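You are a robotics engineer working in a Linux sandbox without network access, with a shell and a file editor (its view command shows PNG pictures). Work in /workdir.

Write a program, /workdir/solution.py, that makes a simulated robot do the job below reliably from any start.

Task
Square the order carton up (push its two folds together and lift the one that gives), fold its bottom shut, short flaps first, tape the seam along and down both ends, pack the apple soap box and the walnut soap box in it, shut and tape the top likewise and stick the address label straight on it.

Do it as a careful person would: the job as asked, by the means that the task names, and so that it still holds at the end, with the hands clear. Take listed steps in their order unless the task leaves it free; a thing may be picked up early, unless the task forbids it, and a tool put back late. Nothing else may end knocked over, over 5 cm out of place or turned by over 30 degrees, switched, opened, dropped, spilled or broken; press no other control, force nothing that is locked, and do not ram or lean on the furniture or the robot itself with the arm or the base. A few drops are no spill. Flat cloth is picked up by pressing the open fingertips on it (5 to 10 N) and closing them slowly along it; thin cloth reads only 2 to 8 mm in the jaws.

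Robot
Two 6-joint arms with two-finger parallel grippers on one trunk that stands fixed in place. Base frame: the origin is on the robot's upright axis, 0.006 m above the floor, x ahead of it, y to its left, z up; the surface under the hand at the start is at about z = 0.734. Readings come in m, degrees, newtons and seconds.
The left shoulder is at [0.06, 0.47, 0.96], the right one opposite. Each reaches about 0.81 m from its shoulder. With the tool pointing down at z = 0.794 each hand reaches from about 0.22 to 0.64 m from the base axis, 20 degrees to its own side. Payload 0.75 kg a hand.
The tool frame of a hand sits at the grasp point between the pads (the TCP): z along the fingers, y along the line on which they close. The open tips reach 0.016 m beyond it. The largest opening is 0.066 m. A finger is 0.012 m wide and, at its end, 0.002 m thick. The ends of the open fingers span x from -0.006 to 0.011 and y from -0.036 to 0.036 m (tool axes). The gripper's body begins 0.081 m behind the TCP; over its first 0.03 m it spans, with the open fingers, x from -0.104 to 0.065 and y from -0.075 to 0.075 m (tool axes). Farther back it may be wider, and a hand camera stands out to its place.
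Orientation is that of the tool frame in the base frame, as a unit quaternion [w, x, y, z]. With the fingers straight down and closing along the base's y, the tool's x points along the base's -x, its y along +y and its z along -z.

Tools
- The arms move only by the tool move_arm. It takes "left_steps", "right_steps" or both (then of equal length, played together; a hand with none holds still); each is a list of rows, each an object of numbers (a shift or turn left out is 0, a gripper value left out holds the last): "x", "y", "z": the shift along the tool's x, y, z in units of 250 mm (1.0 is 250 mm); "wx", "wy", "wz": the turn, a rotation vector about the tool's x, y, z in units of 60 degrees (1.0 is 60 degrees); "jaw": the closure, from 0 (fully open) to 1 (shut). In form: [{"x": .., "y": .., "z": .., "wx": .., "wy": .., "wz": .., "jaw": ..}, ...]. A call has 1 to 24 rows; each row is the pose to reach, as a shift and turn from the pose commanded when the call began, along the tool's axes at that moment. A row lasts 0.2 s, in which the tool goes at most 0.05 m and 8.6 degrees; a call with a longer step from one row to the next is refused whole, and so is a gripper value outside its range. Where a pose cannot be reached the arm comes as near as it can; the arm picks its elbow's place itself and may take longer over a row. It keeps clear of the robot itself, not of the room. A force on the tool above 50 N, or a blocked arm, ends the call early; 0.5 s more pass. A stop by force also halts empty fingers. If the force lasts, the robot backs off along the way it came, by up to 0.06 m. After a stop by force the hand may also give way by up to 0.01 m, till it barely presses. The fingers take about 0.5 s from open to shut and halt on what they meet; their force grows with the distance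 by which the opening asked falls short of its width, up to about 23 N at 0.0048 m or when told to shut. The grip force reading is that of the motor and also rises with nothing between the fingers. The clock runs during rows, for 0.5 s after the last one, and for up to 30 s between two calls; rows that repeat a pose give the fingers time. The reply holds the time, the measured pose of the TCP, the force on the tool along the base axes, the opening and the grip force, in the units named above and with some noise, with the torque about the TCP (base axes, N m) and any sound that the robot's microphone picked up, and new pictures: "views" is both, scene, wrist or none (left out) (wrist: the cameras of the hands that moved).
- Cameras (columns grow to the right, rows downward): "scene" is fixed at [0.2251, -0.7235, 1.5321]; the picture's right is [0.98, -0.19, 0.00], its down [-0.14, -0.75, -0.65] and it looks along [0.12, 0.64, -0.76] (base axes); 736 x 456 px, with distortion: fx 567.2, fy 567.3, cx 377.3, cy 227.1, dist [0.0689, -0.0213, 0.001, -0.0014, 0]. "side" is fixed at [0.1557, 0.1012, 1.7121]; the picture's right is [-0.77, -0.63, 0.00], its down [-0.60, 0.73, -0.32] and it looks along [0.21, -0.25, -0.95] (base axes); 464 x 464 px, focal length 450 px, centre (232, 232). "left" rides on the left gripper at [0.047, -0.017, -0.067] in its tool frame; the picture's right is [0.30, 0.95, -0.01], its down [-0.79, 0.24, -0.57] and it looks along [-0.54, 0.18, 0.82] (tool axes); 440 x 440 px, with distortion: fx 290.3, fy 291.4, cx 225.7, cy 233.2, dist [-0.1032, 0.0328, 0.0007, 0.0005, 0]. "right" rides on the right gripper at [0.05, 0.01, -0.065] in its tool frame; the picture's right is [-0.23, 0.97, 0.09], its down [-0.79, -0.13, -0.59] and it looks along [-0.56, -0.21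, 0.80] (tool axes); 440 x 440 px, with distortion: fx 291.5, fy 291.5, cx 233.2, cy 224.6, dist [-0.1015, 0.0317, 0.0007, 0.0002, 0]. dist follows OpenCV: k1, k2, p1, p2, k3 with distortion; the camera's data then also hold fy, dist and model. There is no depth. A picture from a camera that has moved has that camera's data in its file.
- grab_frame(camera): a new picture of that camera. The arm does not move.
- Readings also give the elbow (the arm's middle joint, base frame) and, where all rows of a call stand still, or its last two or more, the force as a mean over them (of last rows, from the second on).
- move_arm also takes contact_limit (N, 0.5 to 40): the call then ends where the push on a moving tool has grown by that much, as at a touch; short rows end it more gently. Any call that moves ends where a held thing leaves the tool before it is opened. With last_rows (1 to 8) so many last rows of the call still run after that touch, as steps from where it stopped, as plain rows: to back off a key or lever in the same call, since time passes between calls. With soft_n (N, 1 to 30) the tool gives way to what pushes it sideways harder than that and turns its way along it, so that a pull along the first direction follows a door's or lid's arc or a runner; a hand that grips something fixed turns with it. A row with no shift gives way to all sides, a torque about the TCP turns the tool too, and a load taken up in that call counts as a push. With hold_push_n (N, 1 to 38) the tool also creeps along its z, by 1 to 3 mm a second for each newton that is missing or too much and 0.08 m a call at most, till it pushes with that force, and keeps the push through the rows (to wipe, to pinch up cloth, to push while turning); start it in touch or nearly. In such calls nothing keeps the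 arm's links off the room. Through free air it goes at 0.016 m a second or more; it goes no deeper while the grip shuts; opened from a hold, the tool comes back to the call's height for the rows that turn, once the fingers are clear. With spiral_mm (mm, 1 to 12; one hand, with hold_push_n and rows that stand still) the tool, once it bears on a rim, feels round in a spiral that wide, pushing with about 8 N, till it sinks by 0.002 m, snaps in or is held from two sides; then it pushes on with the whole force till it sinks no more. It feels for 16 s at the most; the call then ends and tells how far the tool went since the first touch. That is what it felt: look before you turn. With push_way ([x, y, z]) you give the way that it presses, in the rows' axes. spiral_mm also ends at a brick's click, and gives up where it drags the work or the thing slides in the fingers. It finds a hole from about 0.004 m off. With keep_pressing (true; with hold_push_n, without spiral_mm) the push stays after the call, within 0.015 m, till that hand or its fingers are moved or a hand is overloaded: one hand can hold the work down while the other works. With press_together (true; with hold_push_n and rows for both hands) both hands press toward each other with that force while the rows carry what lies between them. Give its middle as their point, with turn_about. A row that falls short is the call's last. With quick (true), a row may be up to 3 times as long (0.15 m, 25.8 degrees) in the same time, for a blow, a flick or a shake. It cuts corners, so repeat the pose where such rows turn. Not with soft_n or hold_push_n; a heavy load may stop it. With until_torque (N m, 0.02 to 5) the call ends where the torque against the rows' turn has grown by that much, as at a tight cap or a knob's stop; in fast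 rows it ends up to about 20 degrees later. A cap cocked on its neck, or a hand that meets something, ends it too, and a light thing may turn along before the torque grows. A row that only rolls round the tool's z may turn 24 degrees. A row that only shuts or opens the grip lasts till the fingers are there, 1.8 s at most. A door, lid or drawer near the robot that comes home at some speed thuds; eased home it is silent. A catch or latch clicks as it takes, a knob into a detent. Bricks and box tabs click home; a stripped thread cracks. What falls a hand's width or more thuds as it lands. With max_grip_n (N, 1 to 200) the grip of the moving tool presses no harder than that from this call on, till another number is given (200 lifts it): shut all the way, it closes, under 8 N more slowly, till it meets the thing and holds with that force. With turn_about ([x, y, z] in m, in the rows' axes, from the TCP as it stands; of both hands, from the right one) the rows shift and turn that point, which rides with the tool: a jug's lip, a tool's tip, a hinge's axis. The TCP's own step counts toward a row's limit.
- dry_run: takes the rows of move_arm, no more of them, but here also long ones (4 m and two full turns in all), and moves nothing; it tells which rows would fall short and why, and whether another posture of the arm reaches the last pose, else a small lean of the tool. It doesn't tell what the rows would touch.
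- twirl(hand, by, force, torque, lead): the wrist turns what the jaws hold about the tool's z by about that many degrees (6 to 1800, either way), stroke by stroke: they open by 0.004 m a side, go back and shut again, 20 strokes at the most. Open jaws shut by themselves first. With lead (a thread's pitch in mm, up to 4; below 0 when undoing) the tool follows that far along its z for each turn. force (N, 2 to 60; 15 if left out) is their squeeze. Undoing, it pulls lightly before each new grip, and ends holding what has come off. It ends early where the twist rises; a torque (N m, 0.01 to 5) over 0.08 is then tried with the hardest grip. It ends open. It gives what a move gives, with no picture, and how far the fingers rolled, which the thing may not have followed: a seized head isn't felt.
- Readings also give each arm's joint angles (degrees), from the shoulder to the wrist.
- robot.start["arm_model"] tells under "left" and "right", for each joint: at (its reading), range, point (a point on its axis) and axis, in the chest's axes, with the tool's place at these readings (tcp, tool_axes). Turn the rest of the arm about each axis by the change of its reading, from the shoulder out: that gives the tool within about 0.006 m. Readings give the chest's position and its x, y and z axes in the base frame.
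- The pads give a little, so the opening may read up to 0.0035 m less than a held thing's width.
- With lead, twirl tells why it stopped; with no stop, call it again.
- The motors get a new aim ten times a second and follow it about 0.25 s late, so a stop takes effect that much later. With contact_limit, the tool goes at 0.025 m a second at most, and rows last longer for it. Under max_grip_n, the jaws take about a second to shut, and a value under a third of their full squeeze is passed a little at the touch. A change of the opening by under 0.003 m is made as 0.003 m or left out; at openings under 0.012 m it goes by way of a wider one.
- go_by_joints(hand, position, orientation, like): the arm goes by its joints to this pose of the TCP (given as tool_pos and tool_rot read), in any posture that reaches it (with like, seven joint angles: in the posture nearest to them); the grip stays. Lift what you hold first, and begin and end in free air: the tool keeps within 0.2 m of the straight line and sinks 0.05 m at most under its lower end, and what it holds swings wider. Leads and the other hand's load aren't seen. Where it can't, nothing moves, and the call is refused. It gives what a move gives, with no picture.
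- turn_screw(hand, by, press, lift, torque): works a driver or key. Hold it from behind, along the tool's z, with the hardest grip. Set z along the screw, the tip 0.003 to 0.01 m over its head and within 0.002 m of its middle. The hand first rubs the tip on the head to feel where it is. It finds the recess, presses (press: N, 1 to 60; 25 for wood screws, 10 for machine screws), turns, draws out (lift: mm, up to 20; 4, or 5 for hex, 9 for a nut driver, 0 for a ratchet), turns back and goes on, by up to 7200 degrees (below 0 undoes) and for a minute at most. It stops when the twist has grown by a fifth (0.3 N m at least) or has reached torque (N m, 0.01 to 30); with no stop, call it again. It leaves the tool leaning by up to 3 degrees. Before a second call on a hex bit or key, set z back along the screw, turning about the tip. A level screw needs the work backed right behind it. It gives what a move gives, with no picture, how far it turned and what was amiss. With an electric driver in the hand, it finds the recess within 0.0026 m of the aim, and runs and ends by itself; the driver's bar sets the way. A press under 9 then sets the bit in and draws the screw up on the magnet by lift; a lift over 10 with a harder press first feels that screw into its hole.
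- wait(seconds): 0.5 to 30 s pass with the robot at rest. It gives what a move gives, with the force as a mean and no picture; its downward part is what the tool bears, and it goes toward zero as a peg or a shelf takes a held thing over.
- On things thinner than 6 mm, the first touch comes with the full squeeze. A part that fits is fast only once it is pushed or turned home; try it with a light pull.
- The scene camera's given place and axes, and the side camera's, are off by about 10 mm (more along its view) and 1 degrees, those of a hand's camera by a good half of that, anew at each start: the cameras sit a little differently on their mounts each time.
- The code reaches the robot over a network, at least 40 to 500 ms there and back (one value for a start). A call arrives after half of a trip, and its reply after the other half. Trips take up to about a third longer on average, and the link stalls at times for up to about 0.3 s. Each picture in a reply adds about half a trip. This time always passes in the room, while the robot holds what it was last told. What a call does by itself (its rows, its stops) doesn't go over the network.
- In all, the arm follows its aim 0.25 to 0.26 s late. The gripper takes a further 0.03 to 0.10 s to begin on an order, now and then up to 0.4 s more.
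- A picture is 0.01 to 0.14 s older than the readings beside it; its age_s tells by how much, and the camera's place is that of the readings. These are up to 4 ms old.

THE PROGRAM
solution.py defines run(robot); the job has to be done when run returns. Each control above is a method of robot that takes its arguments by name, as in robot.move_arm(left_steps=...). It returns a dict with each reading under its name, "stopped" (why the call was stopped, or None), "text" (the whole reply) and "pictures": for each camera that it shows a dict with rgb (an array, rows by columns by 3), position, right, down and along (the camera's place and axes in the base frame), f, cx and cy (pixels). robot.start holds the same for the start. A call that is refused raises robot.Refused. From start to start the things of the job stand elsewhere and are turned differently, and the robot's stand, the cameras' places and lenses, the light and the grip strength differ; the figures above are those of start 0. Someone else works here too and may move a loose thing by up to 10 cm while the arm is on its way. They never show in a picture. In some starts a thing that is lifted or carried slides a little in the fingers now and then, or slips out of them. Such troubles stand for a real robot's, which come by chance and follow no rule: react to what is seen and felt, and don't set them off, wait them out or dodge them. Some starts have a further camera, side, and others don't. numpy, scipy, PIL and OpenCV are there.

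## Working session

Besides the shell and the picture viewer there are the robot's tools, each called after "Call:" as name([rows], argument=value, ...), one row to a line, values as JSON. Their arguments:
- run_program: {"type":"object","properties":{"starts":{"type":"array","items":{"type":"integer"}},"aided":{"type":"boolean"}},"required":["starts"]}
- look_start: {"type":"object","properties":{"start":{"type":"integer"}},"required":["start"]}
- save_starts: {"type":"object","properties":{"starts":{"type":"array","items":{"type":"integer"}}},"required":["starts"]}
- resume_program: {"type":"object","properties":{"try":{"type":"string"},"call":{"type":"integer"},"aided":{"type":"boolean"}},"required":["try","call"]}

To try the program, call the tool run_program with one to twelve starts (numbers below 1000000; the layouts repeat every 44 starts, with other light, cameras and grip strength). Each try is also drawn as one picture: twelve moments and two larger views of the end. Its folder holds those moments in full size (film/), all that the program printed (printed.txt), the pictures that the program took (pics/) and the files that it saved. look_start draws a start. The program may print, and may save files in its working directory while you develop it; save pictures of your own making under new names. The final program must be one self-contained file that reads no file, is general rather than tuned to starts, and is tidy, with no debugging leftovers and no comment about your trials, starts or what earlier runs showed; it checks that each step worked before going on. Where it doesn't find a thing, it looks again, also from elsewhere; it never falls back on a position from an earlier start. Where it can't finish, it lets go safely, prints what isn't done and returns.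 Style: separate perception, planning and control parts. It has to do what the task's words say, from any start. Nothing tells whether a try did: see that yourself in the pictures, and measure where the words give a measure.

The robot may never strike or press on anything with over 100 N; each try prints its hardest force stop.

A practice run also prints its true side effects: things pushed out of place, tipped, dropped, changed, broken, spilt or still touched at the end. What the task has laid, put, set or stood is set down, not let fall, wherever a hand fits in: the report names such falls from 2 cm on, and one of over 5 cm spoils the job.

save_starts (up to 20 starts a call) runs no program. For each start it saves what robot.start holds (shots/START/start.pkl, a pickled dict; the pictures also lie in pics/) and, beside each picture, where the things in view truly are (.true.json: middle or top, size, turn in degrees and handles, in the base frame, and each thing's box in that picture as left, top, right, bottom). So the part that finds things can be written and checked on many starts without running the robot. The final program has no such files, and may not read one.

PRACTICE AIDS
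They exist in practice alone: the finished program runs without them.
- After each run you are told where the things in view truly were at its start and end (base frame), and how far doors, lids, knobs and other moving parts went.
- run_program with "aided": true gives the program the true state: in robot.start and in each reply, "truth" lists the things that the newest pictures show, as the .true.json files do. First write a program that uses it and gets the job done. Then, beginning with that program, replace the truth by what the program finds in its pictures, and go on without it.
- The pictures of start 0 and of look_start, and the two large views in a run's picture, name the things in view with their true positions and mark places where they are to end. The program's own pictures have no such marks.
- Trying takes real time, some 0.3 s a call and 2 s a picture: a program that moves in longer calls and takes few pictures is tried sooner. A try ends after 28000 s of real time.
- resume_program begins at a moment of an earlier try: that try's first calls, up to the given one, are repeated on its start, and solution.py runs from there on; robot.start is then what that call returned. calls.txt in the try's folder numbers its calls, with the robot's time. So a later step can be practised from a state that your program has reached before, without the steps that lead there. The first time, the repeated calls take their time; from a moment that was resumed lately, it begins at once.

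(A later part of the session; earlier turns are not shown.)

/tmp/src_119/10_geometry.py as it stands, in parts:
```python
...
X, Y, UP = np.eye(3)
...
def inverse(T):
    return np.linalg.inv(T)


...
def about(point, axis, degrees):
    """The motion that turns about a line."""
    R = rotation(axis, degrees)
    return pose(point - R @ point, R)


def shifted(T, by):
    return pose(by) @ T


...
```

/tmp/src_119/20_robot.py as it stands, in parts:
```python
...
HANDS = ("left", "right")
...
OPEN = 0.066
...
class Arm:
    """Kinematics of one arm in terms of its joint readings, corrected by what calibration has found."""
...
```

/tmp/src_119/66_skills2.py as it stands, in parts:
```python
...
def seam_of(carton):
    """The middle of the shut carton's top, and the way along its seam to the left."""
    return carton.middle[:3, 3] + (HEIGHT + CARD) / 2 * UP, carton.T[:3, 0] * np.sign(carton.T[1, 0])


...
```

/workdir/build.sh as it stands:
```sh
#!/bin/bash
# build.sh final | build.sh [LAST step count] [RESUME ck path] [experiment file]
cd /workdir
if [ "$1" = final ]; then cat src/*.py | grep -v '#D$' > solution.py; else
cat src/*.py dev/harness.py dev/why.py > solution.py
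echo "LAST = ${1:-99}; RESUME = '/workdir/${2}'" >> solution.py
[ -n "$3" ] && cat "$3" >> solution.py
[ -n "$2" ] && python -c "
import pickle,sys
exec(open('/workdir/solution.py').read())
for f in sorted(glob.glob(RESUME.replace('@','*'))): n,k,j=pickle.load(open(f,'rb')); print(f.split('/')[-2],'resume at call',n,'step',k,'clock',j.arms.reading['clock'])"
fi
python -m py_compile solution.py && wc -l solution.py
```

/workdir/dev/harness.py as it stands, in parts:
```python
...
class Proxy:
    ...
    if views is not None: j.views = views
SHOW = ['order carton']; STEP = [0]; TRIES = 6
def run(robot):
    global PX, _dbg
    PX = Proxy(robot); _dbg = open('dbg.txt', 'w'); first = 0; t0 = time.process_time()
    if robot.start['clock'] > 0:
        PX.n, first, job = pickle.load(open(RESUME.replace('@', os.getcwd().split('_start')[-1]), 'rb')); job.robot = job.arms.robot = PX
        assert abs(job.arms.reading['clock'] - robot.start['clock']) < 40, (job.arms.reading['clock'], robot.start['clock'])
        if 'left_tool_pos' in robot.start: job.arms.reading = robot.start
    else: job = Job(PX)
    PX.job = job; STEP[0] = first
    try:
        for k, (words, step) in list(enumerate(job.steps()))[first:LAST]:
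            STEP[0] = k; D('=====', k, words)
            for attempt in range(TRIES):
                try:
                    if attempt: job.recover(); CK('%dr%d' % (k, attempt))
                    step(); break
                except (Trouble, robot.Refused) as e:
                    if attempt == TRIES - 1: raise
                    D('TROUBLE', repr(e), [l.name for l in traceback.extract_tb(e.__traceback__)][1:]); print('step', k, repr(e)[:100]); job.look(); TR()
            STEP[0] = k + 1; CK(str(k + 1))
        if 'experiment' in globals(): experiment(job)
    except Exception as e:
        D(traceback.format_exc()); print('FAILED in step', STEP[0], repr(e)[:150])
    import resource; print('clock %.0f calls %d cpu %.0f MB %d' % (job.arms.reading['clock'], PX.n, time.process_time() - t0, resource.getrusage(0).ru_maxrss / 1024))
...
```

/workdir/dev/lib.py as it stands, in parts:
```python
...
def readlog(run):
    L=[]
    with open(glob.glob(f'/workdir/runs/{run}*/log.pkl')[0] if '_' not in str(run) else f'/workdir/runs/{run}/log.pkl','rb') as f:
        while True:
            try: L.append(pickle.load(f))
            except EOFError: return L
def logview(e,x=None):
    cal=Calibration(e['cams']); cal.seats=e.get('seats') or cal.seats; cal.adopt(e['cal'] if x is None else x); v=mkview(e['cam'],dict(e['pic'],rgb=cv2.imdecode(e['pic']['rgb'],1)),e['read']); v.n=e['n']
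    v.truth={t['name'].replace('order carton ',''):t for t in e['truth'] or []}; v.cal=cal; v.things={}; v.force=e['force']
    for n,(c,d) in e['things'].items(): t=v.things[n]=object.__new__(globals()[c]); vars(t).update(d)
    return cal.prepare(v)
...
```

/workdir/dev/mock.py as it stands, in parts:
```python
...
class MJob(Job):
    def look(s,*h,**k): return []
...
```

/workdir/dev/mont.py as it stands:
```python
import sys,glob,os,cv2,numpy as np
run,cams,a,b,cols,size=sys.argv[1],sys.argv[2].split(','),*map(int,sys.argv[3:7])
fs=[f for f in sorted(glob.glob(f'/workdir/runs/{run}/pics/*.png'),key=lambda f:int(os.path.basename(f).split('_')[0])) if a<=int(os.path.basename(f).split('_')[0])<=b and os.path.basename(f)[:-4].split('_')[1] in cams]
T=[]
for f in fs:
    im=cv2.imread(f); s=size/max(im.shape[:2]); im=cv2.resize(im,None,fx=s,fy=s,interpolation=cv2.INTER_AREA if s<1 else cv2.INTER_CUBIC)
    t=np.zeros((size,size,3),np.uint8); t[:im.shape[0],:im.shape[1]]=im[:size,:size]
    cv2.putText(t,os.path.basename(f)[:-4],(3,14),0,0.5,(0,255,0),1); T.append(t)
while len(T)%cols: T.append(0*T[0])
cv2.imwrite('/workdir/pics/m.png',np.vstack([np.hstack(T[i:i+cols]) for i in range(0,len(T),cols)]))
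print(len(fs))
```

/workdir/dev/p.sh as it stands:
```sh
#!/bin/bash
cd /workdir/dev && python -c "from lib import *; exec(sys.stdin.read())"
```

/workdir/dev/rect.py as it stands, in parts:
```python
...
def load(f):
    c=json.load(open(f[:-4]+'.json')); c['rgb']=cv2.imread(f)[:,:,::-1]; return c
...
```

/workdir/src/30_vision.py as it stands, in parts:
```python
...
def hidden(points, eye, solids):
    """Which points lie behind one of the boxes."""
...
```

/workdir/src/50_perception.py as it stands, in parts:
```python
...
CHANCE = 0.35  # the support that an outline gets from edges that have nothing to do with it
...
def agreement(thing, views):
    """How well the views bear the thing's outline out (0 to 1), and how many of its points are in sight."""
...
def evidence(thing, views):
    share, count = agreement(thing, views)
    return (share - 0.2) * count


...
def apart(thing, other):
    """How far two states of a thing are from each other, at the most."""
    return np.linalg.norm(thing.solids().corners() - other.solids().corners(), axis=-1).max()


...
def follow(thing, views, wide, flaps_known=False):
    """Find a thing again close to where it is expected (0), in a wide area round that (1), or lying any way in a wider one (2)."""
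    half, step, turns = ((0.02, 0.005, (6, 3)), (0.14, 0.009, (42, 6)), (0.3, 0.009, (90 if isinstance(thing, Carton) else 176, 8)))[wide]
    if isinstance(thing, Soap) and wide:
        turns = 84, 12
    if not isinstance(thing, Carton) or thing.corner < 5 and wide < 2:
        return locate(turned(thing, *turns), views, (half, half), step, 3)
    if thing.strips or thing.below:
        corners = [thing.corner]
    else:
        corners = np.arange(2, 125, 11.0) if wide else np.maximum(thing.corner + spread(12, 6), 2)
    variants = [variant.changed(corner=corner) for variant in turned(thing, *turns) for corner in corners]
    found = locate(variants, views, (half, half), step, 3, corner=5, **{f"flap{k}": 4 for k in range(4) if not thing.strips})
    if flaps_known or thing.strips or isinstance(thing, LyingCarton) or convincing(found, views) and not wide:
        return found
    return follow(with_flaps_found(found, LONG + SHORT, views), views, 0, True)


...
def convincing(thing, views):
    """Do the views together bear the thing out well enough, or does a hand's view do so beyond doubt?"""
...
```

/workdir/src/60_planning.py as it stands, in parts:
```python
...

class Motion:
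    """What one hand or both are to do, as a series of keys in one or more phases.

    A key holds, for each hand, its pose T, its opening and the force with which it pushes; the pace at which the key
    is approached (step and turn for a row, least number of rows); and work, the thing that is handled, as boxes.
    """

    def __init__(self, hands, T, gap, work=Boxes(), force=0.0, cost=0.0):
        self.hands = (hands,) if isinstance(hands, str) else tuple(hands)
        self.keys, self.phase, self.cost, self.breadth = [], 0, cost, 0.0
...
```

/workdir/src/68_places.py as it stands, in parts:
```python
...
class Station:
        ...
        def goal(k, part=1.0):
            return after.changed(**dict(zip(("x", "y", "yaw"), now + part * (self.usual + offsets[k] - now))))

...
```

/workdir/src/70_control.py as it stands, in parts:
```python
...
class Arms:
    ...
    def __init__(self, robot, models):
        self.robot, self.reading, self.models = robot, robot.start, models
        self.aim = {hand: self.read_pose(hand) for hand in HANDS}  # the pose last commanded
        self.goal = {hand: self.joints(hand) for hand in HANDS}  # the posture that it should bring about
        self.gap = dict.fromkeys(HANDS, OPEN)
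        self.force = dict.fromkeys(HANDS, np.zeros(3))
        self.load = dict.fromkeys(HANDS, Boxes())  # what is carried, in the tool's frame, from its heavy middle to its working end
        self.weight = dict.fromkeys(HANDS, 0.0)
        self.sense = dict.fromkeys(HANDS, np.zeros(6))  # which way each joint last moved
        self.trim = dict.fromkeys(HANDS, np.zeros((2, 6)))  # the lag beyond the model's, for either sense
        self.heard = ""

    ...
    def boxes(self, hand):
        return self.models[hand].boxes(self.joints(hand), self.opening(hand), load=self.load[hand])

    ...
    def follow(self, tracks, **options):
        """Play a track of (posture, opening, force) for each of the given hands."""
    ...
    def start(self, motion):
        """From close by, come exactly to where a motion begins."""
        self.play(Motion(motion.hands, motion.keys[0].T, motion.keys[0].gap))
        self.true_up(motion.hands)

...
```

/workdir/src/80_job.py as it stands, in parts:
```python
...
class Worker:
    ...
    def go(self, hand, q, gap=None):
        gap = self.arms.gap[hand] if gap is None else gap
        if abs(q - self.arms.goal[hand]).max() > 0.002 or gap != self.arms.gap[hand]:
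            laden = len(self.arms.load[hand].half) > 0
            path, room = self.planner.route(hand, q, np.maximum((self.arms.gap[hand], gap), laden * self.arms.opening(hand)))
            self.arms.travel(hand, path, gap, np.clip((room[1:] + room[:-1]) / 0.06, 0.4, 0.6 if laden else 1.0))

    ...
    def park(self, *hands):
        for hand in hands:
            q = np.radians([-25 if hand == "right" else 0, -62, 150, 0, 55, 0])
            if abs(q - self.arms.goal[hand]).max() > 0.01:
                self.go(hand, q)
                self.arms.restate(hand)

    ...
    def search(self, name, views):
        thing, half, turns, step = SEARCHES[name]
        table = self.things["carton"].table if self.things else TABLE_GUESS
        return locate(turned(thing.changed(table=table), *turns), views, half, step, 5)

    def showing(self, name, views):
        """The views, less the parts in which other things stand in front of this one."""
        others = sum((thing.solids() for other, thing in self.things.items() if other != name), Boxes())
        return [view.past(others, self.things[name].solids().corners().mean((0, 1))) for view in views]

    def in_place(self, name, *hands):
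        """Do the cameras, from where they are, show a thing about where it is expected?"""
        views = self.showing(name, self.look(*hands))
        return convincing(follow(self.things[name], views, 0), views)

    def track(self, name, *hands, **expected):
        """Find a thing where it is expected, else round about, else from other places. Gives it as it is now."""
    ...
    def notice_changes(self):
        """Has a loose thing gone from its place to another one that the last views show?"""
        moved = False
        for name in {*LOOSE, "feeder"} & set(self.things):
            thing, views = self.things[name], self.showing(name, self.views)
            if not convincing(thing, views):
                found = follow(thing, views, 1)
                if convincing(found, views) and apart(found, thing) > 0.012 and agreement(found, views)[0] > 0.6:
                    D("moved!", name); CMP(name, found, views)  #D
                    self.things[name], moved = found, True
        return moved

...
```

View /workdir/pics/m.png

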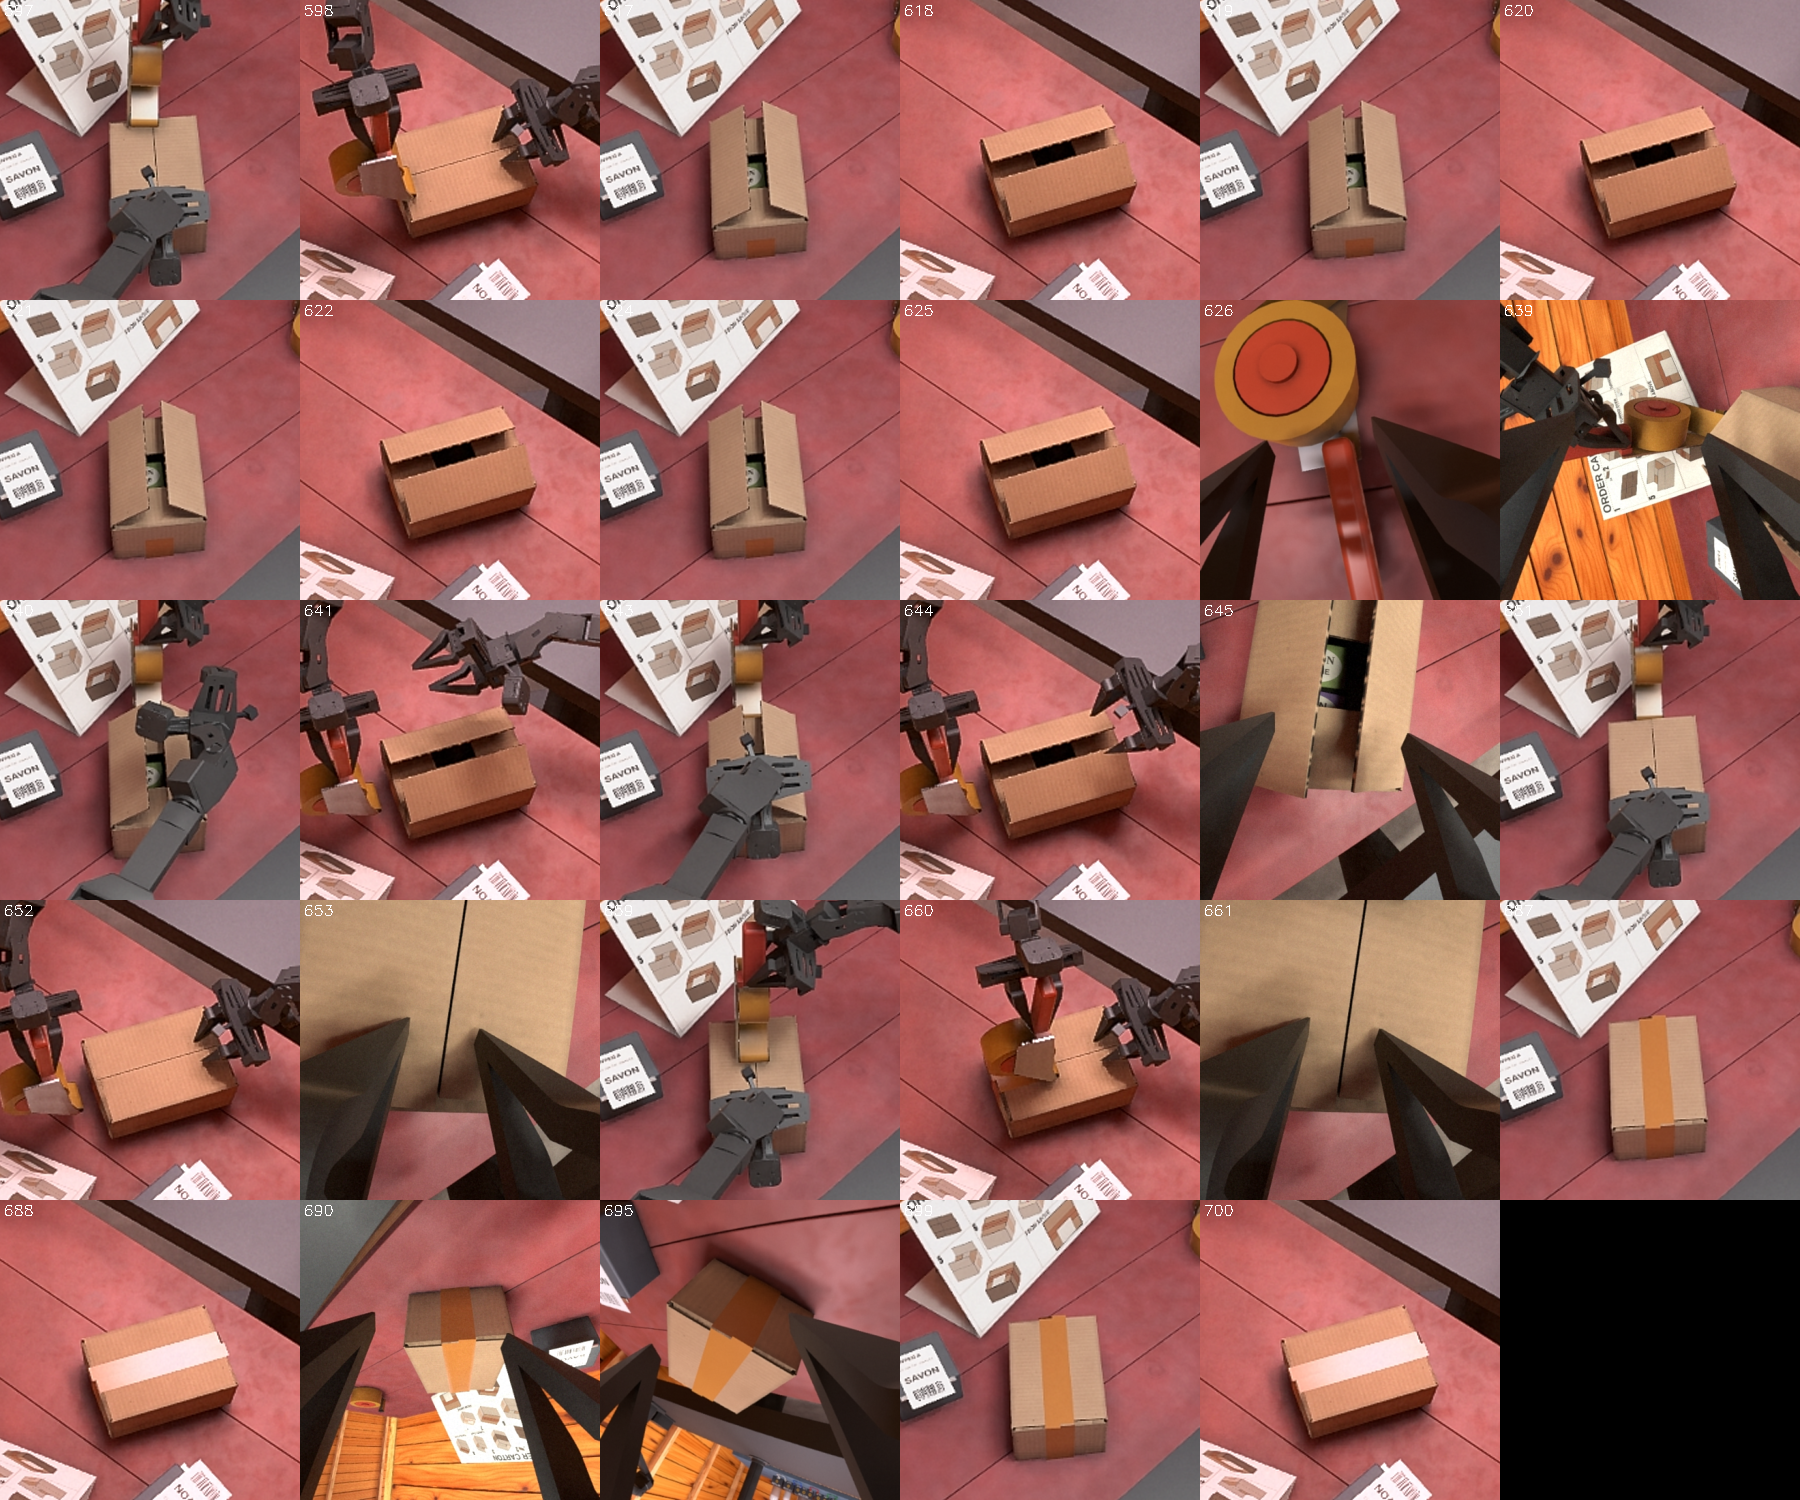

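```bash
cd /workdir && for r in 124 125; do cut -c1-230 runs/${r}_start2217/dbg.txt | tail -22; echo; done; dev/p.sh <<'EOF'
import glob,re
for f in sorted(glob.glob('/workdir/runs/126_start*/dbg.txt'))+['/workdir/runs/125_start2217/dbg.txt']:
    run=f.split('/')[-2]; L=open(f).read().split('\n')
    ns=[int(l.split()[0]) for l in L if re.search(r'>>.*l[bt]f=1[3-5]\d.*r[bt]f=1[3-5]\d',l)]
    E=readlog(run)
    for n in ns:
        V=[logview(e) for e in E if 'cam' in e and n+2<=e['n']<=n+5]
        if len(V)<4: continue
        c=V[0].things['carton']; found=follow(c,V,0)
        print(run,n,np.round(agreement(found,V),2),[tuple(np.round(agreement(found,[v]),2).tolist()) for v in V],round(apart(found,c),3))
EOF
```

```text
126_start2211 160 [  0.55 425.  ] [(0.59, 184.0), (0.66, 70.0), (0.49, 81.0), (0.41, 90.0)] 0.004
126_start2211 454 [  0.47 447.  ] [(0.6, 164.0), (0.61, 89.0), (0.31, 91.0), (0.3, 103.0)] 0.009
126_start2212 222 [  0.53 499.  ] [(0.56, 217.0), (0.51, 75.0), (0.45, 95.0), (0.56, 112.0)] 0.004
126_start2212 516 [  0.45 535.  ] [(0.46, 209.0), (0.49, 107.0), (0.39, 103.0), (0.45, 116.0)] 0.007
126_start2219 187 [  0.55 464.  ] [(0.52, 195.0), (0.63, 96.0), (0.55, 90.0), (0.53, 83.0)] 0.005
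126_start2219 477 [  0.47 468.  ] [(0.56, 195.0), (0.58, 95.0), (0.37, 99.0), (0.25, 79.0)] 0.009
126_start2220 271 [  0.4 529. ] [(0.24, 209.0), (0.61, 128.0), (0.56, 103.0), (0.28, 89.0)] 0.008
126_start2220 1161 [  0.37 509.  ] [(0.3, 200.0), (0.48, 99.0), (0.43, 115.0), (0.32, 95.0)] 0.01
126_start2221 189 [  0.53 659.  ] [(0.53, 273.0), (0.64, 185.0), (0.38, 90.0), (0.49, 111.0)] 0.004
126_start2221 491 [  0.47 634.  ] [(0.5, 256.0), (0.59, 162.0), (0.29, 97.0), (0.41, 119.0)] 0.006
126_start2222 191 [  0.56 336.  ] [(0.58, 140.0), (0.7, 105.0), (0.52, 27.0), (0.31, 64.0)] 0.003
126_start2222 497 [  0.46 419.  ] [(0.59, 124.0), (0.46, 134.0), (0.38, 80.0), (0.34, 81.0)] 0.01
126_start2223 181 [  0.58 487.  ] [(0.62, 244.0), (0.61, 91.0), (0.5, 84.0), (0.49, 68.0)] 0.005
126_start2223 483 [  0.45 507.  ] [(0.54, 221.0), (0.51, 117.0), (0.25, 90.0), (0.35, 79.0)] 0.009
126_start2224 184 [  0.57 476.  ] [(0.66, 211.0), (0.72, 82.0), (0.44, 87.0), (0.39, 96.0)] 0.006
126_start2224 475 [  0.49 469.  ] [(0.65, 184.0), (0.57, 94.0), (0.28, 96.0), (0.32, 95.0)] 0.007
126_start2225 210 [  0.59 484.  ] [(0.67, 169.0), (0.62, 144.0), (0.46, 89.0), (0.53, 82.0)] 0.008
126_start2225 504 [  0.47 470.  ] [(0.65, 125.0), (0.49, 157.0), (0.34, 104.0), (0.34, 84.0)] 0.005cut: runs/124_start2217/dbg.txt: No such file or directory
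cut: runs/125_start2217/dbg.txt: No such file or directory
Traceback (most recent call last):
  File "<string>", line 1, in <module>
    from lib import *; exec(sys.stdin.read())
                       ~~~~^^^^^^^^^^^^^^^^^^
  File "<string>", line 3, in <module>
FileNotFoundError: [Errno 2] No such file or directory: '/workdir/runs/125_start2217/dbg.txt'
```

```bash
cd /workdir && ls runs/125_start2217 runs/125_start2217/pics | head -40; ls -t /tmp/*.py /tmp/*.pkl | head -20; cat runs/119_start2217/printed.txt | head
```

```text
runs/125_start2217:
calls.txt
film
film.png
pics
printed.txt
solution.py

runs/125_start2217/pics:
202_scene.json
202_scene.png
203_left.json
203_left.png
205_scene.json
205_scene.png
206_left.json
206_left.png
208_scene.json
208_scene.png
209_left.json
209_left.png
211_scene.json
211_scene.png
212_left.json
212_left.png
214_scene.json
214_scene.png
215_left.json
215_left.png
217_scene.json
217_scene.png
218_left.json
218_left.png
220_scene.json
220_scene.png
221_left.json
221_left.png
223_scene.json
223_scene.png
224_left.json
/tmp/mve_1_39_1.pkl
/tmp/mve_1_38_0.pkl
/tmp/mv_1_39_1.pkl
/tmp/mve_1_36_0.pkl
/tmp/mv_1_38_0.pkl
/tmp/mve_1_37_1.pkl
/tmp/mv_1_37_1.pkl
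/tmp/mve_1_30_0.pkl
/tmp/mv_1_36_0.pkl
/tmp/mve_1_35_1.pkl
/tmp/mv_1_35_1.pkl
/tmp/mve_1_34_0.pkl
/tmp/mv_1_34_0.pkl
/tmp/mve_1_33_1.pkl
/tmp/mv_1_33_1.pkl
/tmp/mve_1_32_0.pkl
/tmp/mv_1_32_0.pkl
/tmp/mve_1_31_1.pkl
/tmp/mv_1_31_1.pkl
/tmp/mve_1_29_1.pkl
Trouble: the carton is not to be seen
Trouble: the carton is not to be seen
Trouble: the carton is not to be seen
Trouble: the carton is not to be seen
Trouble: no place to work on the carton
Trouble: the carton is not to be seen
Not done: fold the bottom's short flaps; shut and tape the bottom; turn the carton over; pack the apple soap box; pack the walnut soap box; fold the top's short flaps; shut and tape the top; lay the label on the carton; press the label on; leave the tape gun as it lay
```

```bash
cd /workdir && python dev/mont.py 119_start2217 scene,side,left,right 196 206 4 400 >/dev/null; dev/p.sh <<'EOF'
import glob,re
for f in sorted(glob.glob('/workdir/runs/126_start*/dbg.txt')):
    run=f.split('/')[-2]; L=open(f).read().split('\n')
    ns=[int(l.split()[0]) for l in L if re.search(r'>>.*l[bt]f=1[3-5]\d.*r[bt]f=1[3-5]\d',l)]
    E=readlog(run)
    for n in ns:
        V=[logview(e) for e in E if 'cam' in e and n+2<=e['n']<=n+5]
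        if len(V)<4: continue
        c=V[0].things['carton']; r=[]
        for dz,tilt in ((0,0),(0.03,0),(0,25)):
            T0=[v.T for v in V]
            M=inverse(shifted(about(c.place-0.11*seam_of(c)[1],np.cross(seam_of(c)[1],UP),tilt),dz*UP))
            W=[]
            for v in V: w=copy.copy(v); w.T=M@v.T; W.append(w)
            found=follow(c,W,0); r.append((round(float(agreement(found,W)[0]),2),round(float(agreement(found,W[:2])[0]),2),round(float(apart(found,c)),3)))
        print(run,n,r)
EOF
```

```text
126_start2211 160 [(0.55, 0.61, 0.004), (0.4, 0.54, 0.02), (0.32, 0.42, 0.033)]
126_start2211 454 [(0.47, 0.6, 0.009), (0.39, 0.44, 0.035), (0.33, 0.42, 0.062)]
126_start2212 222 [(0.53, 0.55, 0.004), (0.33, 0.4, 0.019), (0.12, 0.12, 0.043)]
126_start2212 516 [(0.45, 0.47, 0.007), (0.26, 0.29, 0.03), (0.16, 0.17, 0.054)]
126_start2219 187 [(0.55, 0.56, 0.005), (0.38, 0.48, 0.027), (0.39, 0.43, 0.104)]
126_start2219 477 [(0.47, 0.57, 0.009), (0.38, 0.46, 0.029), (0.3, 0.38, 0.074)]
126_start2220 271 [(0.4, 0.38, 0.008), (0.34, 0.44, 0.027), (0.26, 0.3, 0.055)]
126_start2220 1161 [(0.37, 0.36, 0.01), (0.41, 0.5, 0.027), (0.2, 0.24, 0.093)]
126_start2221 189 [(0.53, 0.58, 0.004), (0.31, 0.33, 0.025), (0.13, 0.11, 0.023)]
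126_start2221 491 [(0.47, 0.53, 0.006), (0.23, 0.28, 0.018), (0.2, 0.2, 0.108)]
126_start2222 191 [(0.56, 0.63, 0.003), (0.4, 0.46, 0.021), (0.31, 0.34, 0.034)]
126_start2222 497 [(0.46, 0.52, 0.01), (0.35, 0.43, 0.029), (0.36, 0.42, 0.029)]
126_start2223 181 [(0.58, 0.62, 0.005), (0.34, 0.4, 0.041), (0.13, 0.13, 0.028)]
126_start2223 483 [(0.45, 0.53, 0.009), (0.26, 0.3, 0.031), (0.14, 0.14, 0.061)]
126_start2224 184 [(0.57, 0.68, 0.006), (0.38, 0.45, 0.033), (0.13, 0.1, 0.048)]
126_start2224 475 [(0.49, 0.62, 0.007), (0.34, 0.42, 0.039), (0.18, 0.18, 0.047)]
126_start2225 210 [(0.59, 0.65, 0.008), (0.3, 0.38, 0.058), (0.31, 0.38, 0.051)]
126_start2225 504 [(0.47, 0.56, 0.005), (0.35, 0.42, 0.087), (0.28, 0.37, 0.02)]
```

View /workdir/pics/m.png

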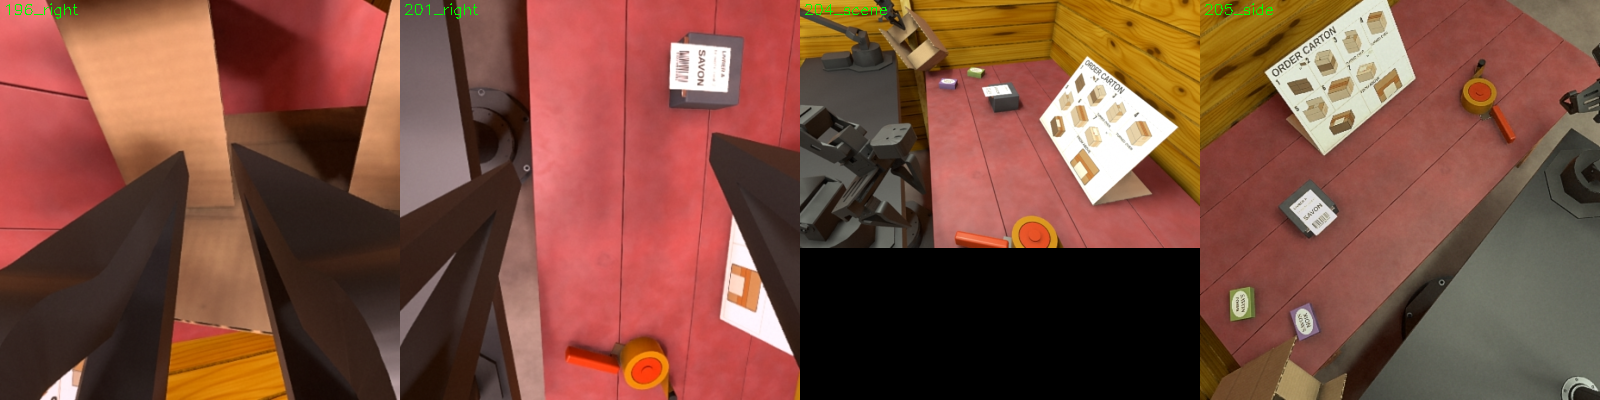

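```bash
cd /workdir && dev/e.sh <<'EOF'
sub(50,'''    if isinstance(thing, Soap) and wide:
''','''    if isinstance(thing, Soap):  # one of its corners looks like the next
''')
sub(80,'''        views = self.showing(name, self.look(*hands))
        return convincing(follow(self.things[name], views, 0), views)
''','''        views = self.showing(name, self.look(*hands))
        found = follow(self.things[name], views, 0)
        return convincing(found, views) or apart(found, self.things[name]) < 0.014 and agreement(found, views)[0] > CHANCE
''')
sub(80,'''                if convincing(found, views) and apart(found, thing) > 0.012 and agreement(found, views)[0] > 0.6:
''','''                better = agreement(found, views)[0] > 0.6 and evidence(found, views) > evidence(thing, views) + 12
                if better and convincing(found, views) and apart(found, thing) > 0.012:
''')
sub(80,'''            q = np.radians([-25 if hand == "right" else 0, -62, 150, 0, 55, 0])
            if abs(q - self.arms.goal[hand]).max() > 0.01:
                self.go(hand, q)
''','''            if abs(self.rest[hand] - self.arms.goal[hand]).max() > 0.01:
                self.go(hand, self.rest[hand])
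''')
sub(80,'''for hand in HANDS}

    def view(''','''for hand in HANDS}
        eyes = [self.view(camera, robot.start).eye for camera in self.fixed]
        self.rest = {hand: resting_posture(hand, eyes) for hand in HANDS}

    def view(''')
sub(60,'''class Motion:
''','''def resting_posture(hand, eyes):
    """How an arm is folded away, so that it hides little of the working space from cameras at these places."""
    space = np.array(list(product(np.arange(0.26, 0.54, 0.04), np.arange(-0.3, 0.16, 0.04), (0.74, 0.85, 0.96))))
    postures = [np.radians([waist, -62, 150, 0, 55, 0]) for waist in ((-25, -50, -75) if hand == "right" else [0])]
    return min(postures, key=lambda q: sum(hidden(space, eye, Arm(hand).boxes(q, OPEN)).mean() for eye in eyes) + 0.1 * abs(q[0]))


class Motion:
''')
EOF
grep -n "class Unexplored" -A8 src/40_things.py; dev/p.sh <<'EOF'
import glob,collections
r={}
for d in sorted(glob.glob('/workdir/shots/*'),key=lambda d:int(d.split('/')[-1])):
    s=int(d.split('/')[-1]); st=start(s)
    w=round(np.degrees(resting_posture('right',[np.array(st['pictures'][c]['position']) for c in ('scene','side')])[0]))
    if w!=-25: r[s]=w
print(r)
for f in sorted(glob.glob('/workdir/runs/1[012]*_start*/pics/000_scene.json')):
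    P=[np.array(json.load(open(f.replace('scene',c)))['position']) for c in ('scene','side')]
    w=round(np.degrees(resting_posture('right',P)[0]))
    if w!=-25: print(f.split('/')[3],w,P)
print(np.degrees(resting_posture('right',[np.array([0.0263,-0.8456,1.3851])])))
EOF
sed -n 1,80p dev/mock.py
```

```text
127:class Unexplored(Thing):
128-    """The space that things may fill, as long as they have not been found."""
129-
130-    local_solids = Boxes.spanning((0.2, 1, -1, 1, 0, 0.09), (0.6, 1, -0.7, 0.4, 0, 0.29))
131-
132-
133-class Soap(Thing):
134-    """A soap box; size is its extent along its own x and y and upward."""
135-
{4: -50, 6: -50, 15: -50, 16: -50, 20: -50, 23: -50, 24: -75, 26: -50, 29: -75, 31: -50, 200: -75, 205: -50}
100_start104 -50 [array([ 0.1083, -1.1155,  1.6234]), array([ 0.0537, -0.162 ,  2.1156])]
104_start118 -50 [array([-0.0497, -1.1521,  2.0208]), array([ 0.3609, -0.437 ,  1.6893])]
107_start121 -75 [array([-0.0565, -1.0111,  1.7197]), array([ 0.1734, -0.2007,  1.8149])]
107_start123 -50 [array([ 0.1666, -0.7298,  1.4199]), array([0.0561, 0.0806, 1.7538])]
110_start132 -50 [array([ 0.1562, -0.7551,  1.4892]), array([ 0.0536, -0.1751,  1.7246])]
110_start144 -50 [array([ 0.1106, -1.0642,  1.8143]), array([ 0.1267, -0.2981,  1.7876])]
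110_start170 -50 [array([ 0.2077, -0.7231,  1.3907]), array([ 0.1518, -0.4363,  2.0115])]
110_start171 -50 [array([ 0.1232, -1.0479,  1.6557]), array([ 0.3079, -0.4063,  1.7477])]
111_start40 -50 [array([ 0.1914, -0.7621,  1.448 ]), array([ 0.7122, -0.0542,  1.7586])]
111_start5036 -75 [array([ 0.1505, -0.8685,  1.4072]), array([0.1239, 0.14  , 1.7486])]
117_start104 -50 [array([ 0.1083, -1.1155,  1.6234]), array([ 0.0537, -0.162 ,  2.1156])]
117_start86 -50 [array([ 0.1875, -0.8446,  1.4476]), array([-0.1151,  0.056 ,  2.0502])]
118_start1100 -50 [array([ 0.1267, -0.7972,  1.4279]), array([-0.1295, -0.2294,  2.0344])]
118_start1105 -75 [array([-0.0161, -0.9822,  1.6487]), array([-0.0518,  0.2984,  2.0621])]
119_start2210 -50 [array([ 0.1242, -0.9667,  1.6941]), array([0.0632, 0.1044, 1.7047])]
119_start2212 -75 [array([ 0.0626, -0.8677,  1.4603]), array([ 0.7017, -0.0365,  1.7699])]
126_start2212 -75 [array([ 0.0626, -0.8677,  1.4603]), array([ 0.7017, -0.0365,  1.7699])]
126_start2220 -75 [array([ 0.0263, -0.8456,  1.3851]), array([0.1975, 0.1437, 1.76  ])]
126_start2221 -75 [array([ 0.1169, -0.8295,  1.3908]), array([-0.0111, -0.0728,  1.7306])]
126_start2222 -50 [array([ 0.0345, -0.8685,  1.7147]), array([0.249 , 0.1036, 1.7839])]
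126_start2223 -50 [array([ 0.1921, -0.7982,  1.4706]), array([ 0.1203, -0.1342,  1.7539])]
[-75. -62. 150.   0.  55.   0.]
from mockbot import *
from multiprocessing import Pool
import traceback,lib
LL=pickle.load(open('/workdir/dev/layouts.pkl','rb'))
class MJob(Job):
    def look(s,*h,**k): return []
    def view(s,c,*a,**k): return Job.view(s,c,*a,**k) if a else None
    def track(s,name,*h,**e): s.things[name]=s.things[name].changed(**e); return s.things[name]
    def survey(s):
        for n in SEARCHES: s.things[n]=SEARCHES[n][0].changed(**dict(zip(('x','y','yaw','table'),LL[s.s][n])))
        s.planner.table_edge=pose((min(t.solids().corners()[...,0].min() for t in s.things.values())-.01,0,0)); s.park(*HANDS)
exec(open('/workdir/dev/mock_more.py').read())
def one(a):
    s,first,last=a; L=[]; t0=time.time(); lib.D=lambda *x:L.append(' '.join(str(list(y.values()) if isinstance(y,dict) else np.round(y,2) if isinstance(y,(float,list,np.ndarray)) else y) for y in x))
    if first:
        try: j=pickle.load(open(f'/tmp/mock_{s}_{first}.pkl','rb'))
        except FileNotFoundError: return f'{s} no state'
    else: j=MJob(Bot(s)); j.s=s
    j.carried=getattr(j,"carried",{})
    try:
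        for k,(w,step) in list(enumerate(j.steps()))[first:last]:
            import os
            if os.path.exists(f'/tmp/mock_{s}_{k+1}.pkl'): os.remove(f'/tmp/mock_{s}_{k+1}.pkl')
            step(); pickle.dump(j,open(f'/tmp/mock_{s}_{k+1}.pkl','wb'))
    except Trouble as e: L.append('TROUBLE %d '%k+str(e)); pickle.dump(j,open(f'/tmp/fail_{s}.pkl','wb'))
    except Exception: L.append(traceback.format_exc())
    if os.environ.get('G'): L=[l for l in L if re.search(os.environ['G']+'|TROUBLE|Trace',l)]
    return f'{s:2d} {j.robot.d["clock"]:.0f}s cpu{time.time()-t0:.0f} '+' | '.join(L).replace("'","").replace('np.float64','')
if __name__=='__main__':
    import os; first,last=map(int,sys.argv[1:3])
    for r in Pool(2).imap(one,[(s,first,last) for s in (list(map(int,sys.argv[3:])) or range(40))]): print(r)
```

```bash
cd /workdir && python - <<'EOF'
p='/workdir/dev/harness.py'; s=open(p).read()
s=s.replace("    PX = Proxy(robot); _dbg","    PX = Proxy(robot)\n    if int(os.getcwd().split('_start')[-1]) in NOSIDE: PX.start = dict(PX.start, pictures={k: v for k, v in PX.start['pictures'].items() if k != 'side'})\n    _dbg")
s=s.replace("STEP = [0]; TRIES = 6","STEP = [0]; TRIES = 6; NOSIDE = {2229, 2230, 2231, 2232}")
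open(p,'w').write(s)
EOF
cd dev && G=XXXX python mock.py 0 14 24 29 | cut -c1-300; cd .. && ./build.sh; rm -f runs/10[047]_start*/log.pkl; df -h /workdir | tail -1
```

```text
24 917s cpu53 
29 890s cpu68 
2968 solution.py
/dev/vda        252G   29G   53G  35% /
```

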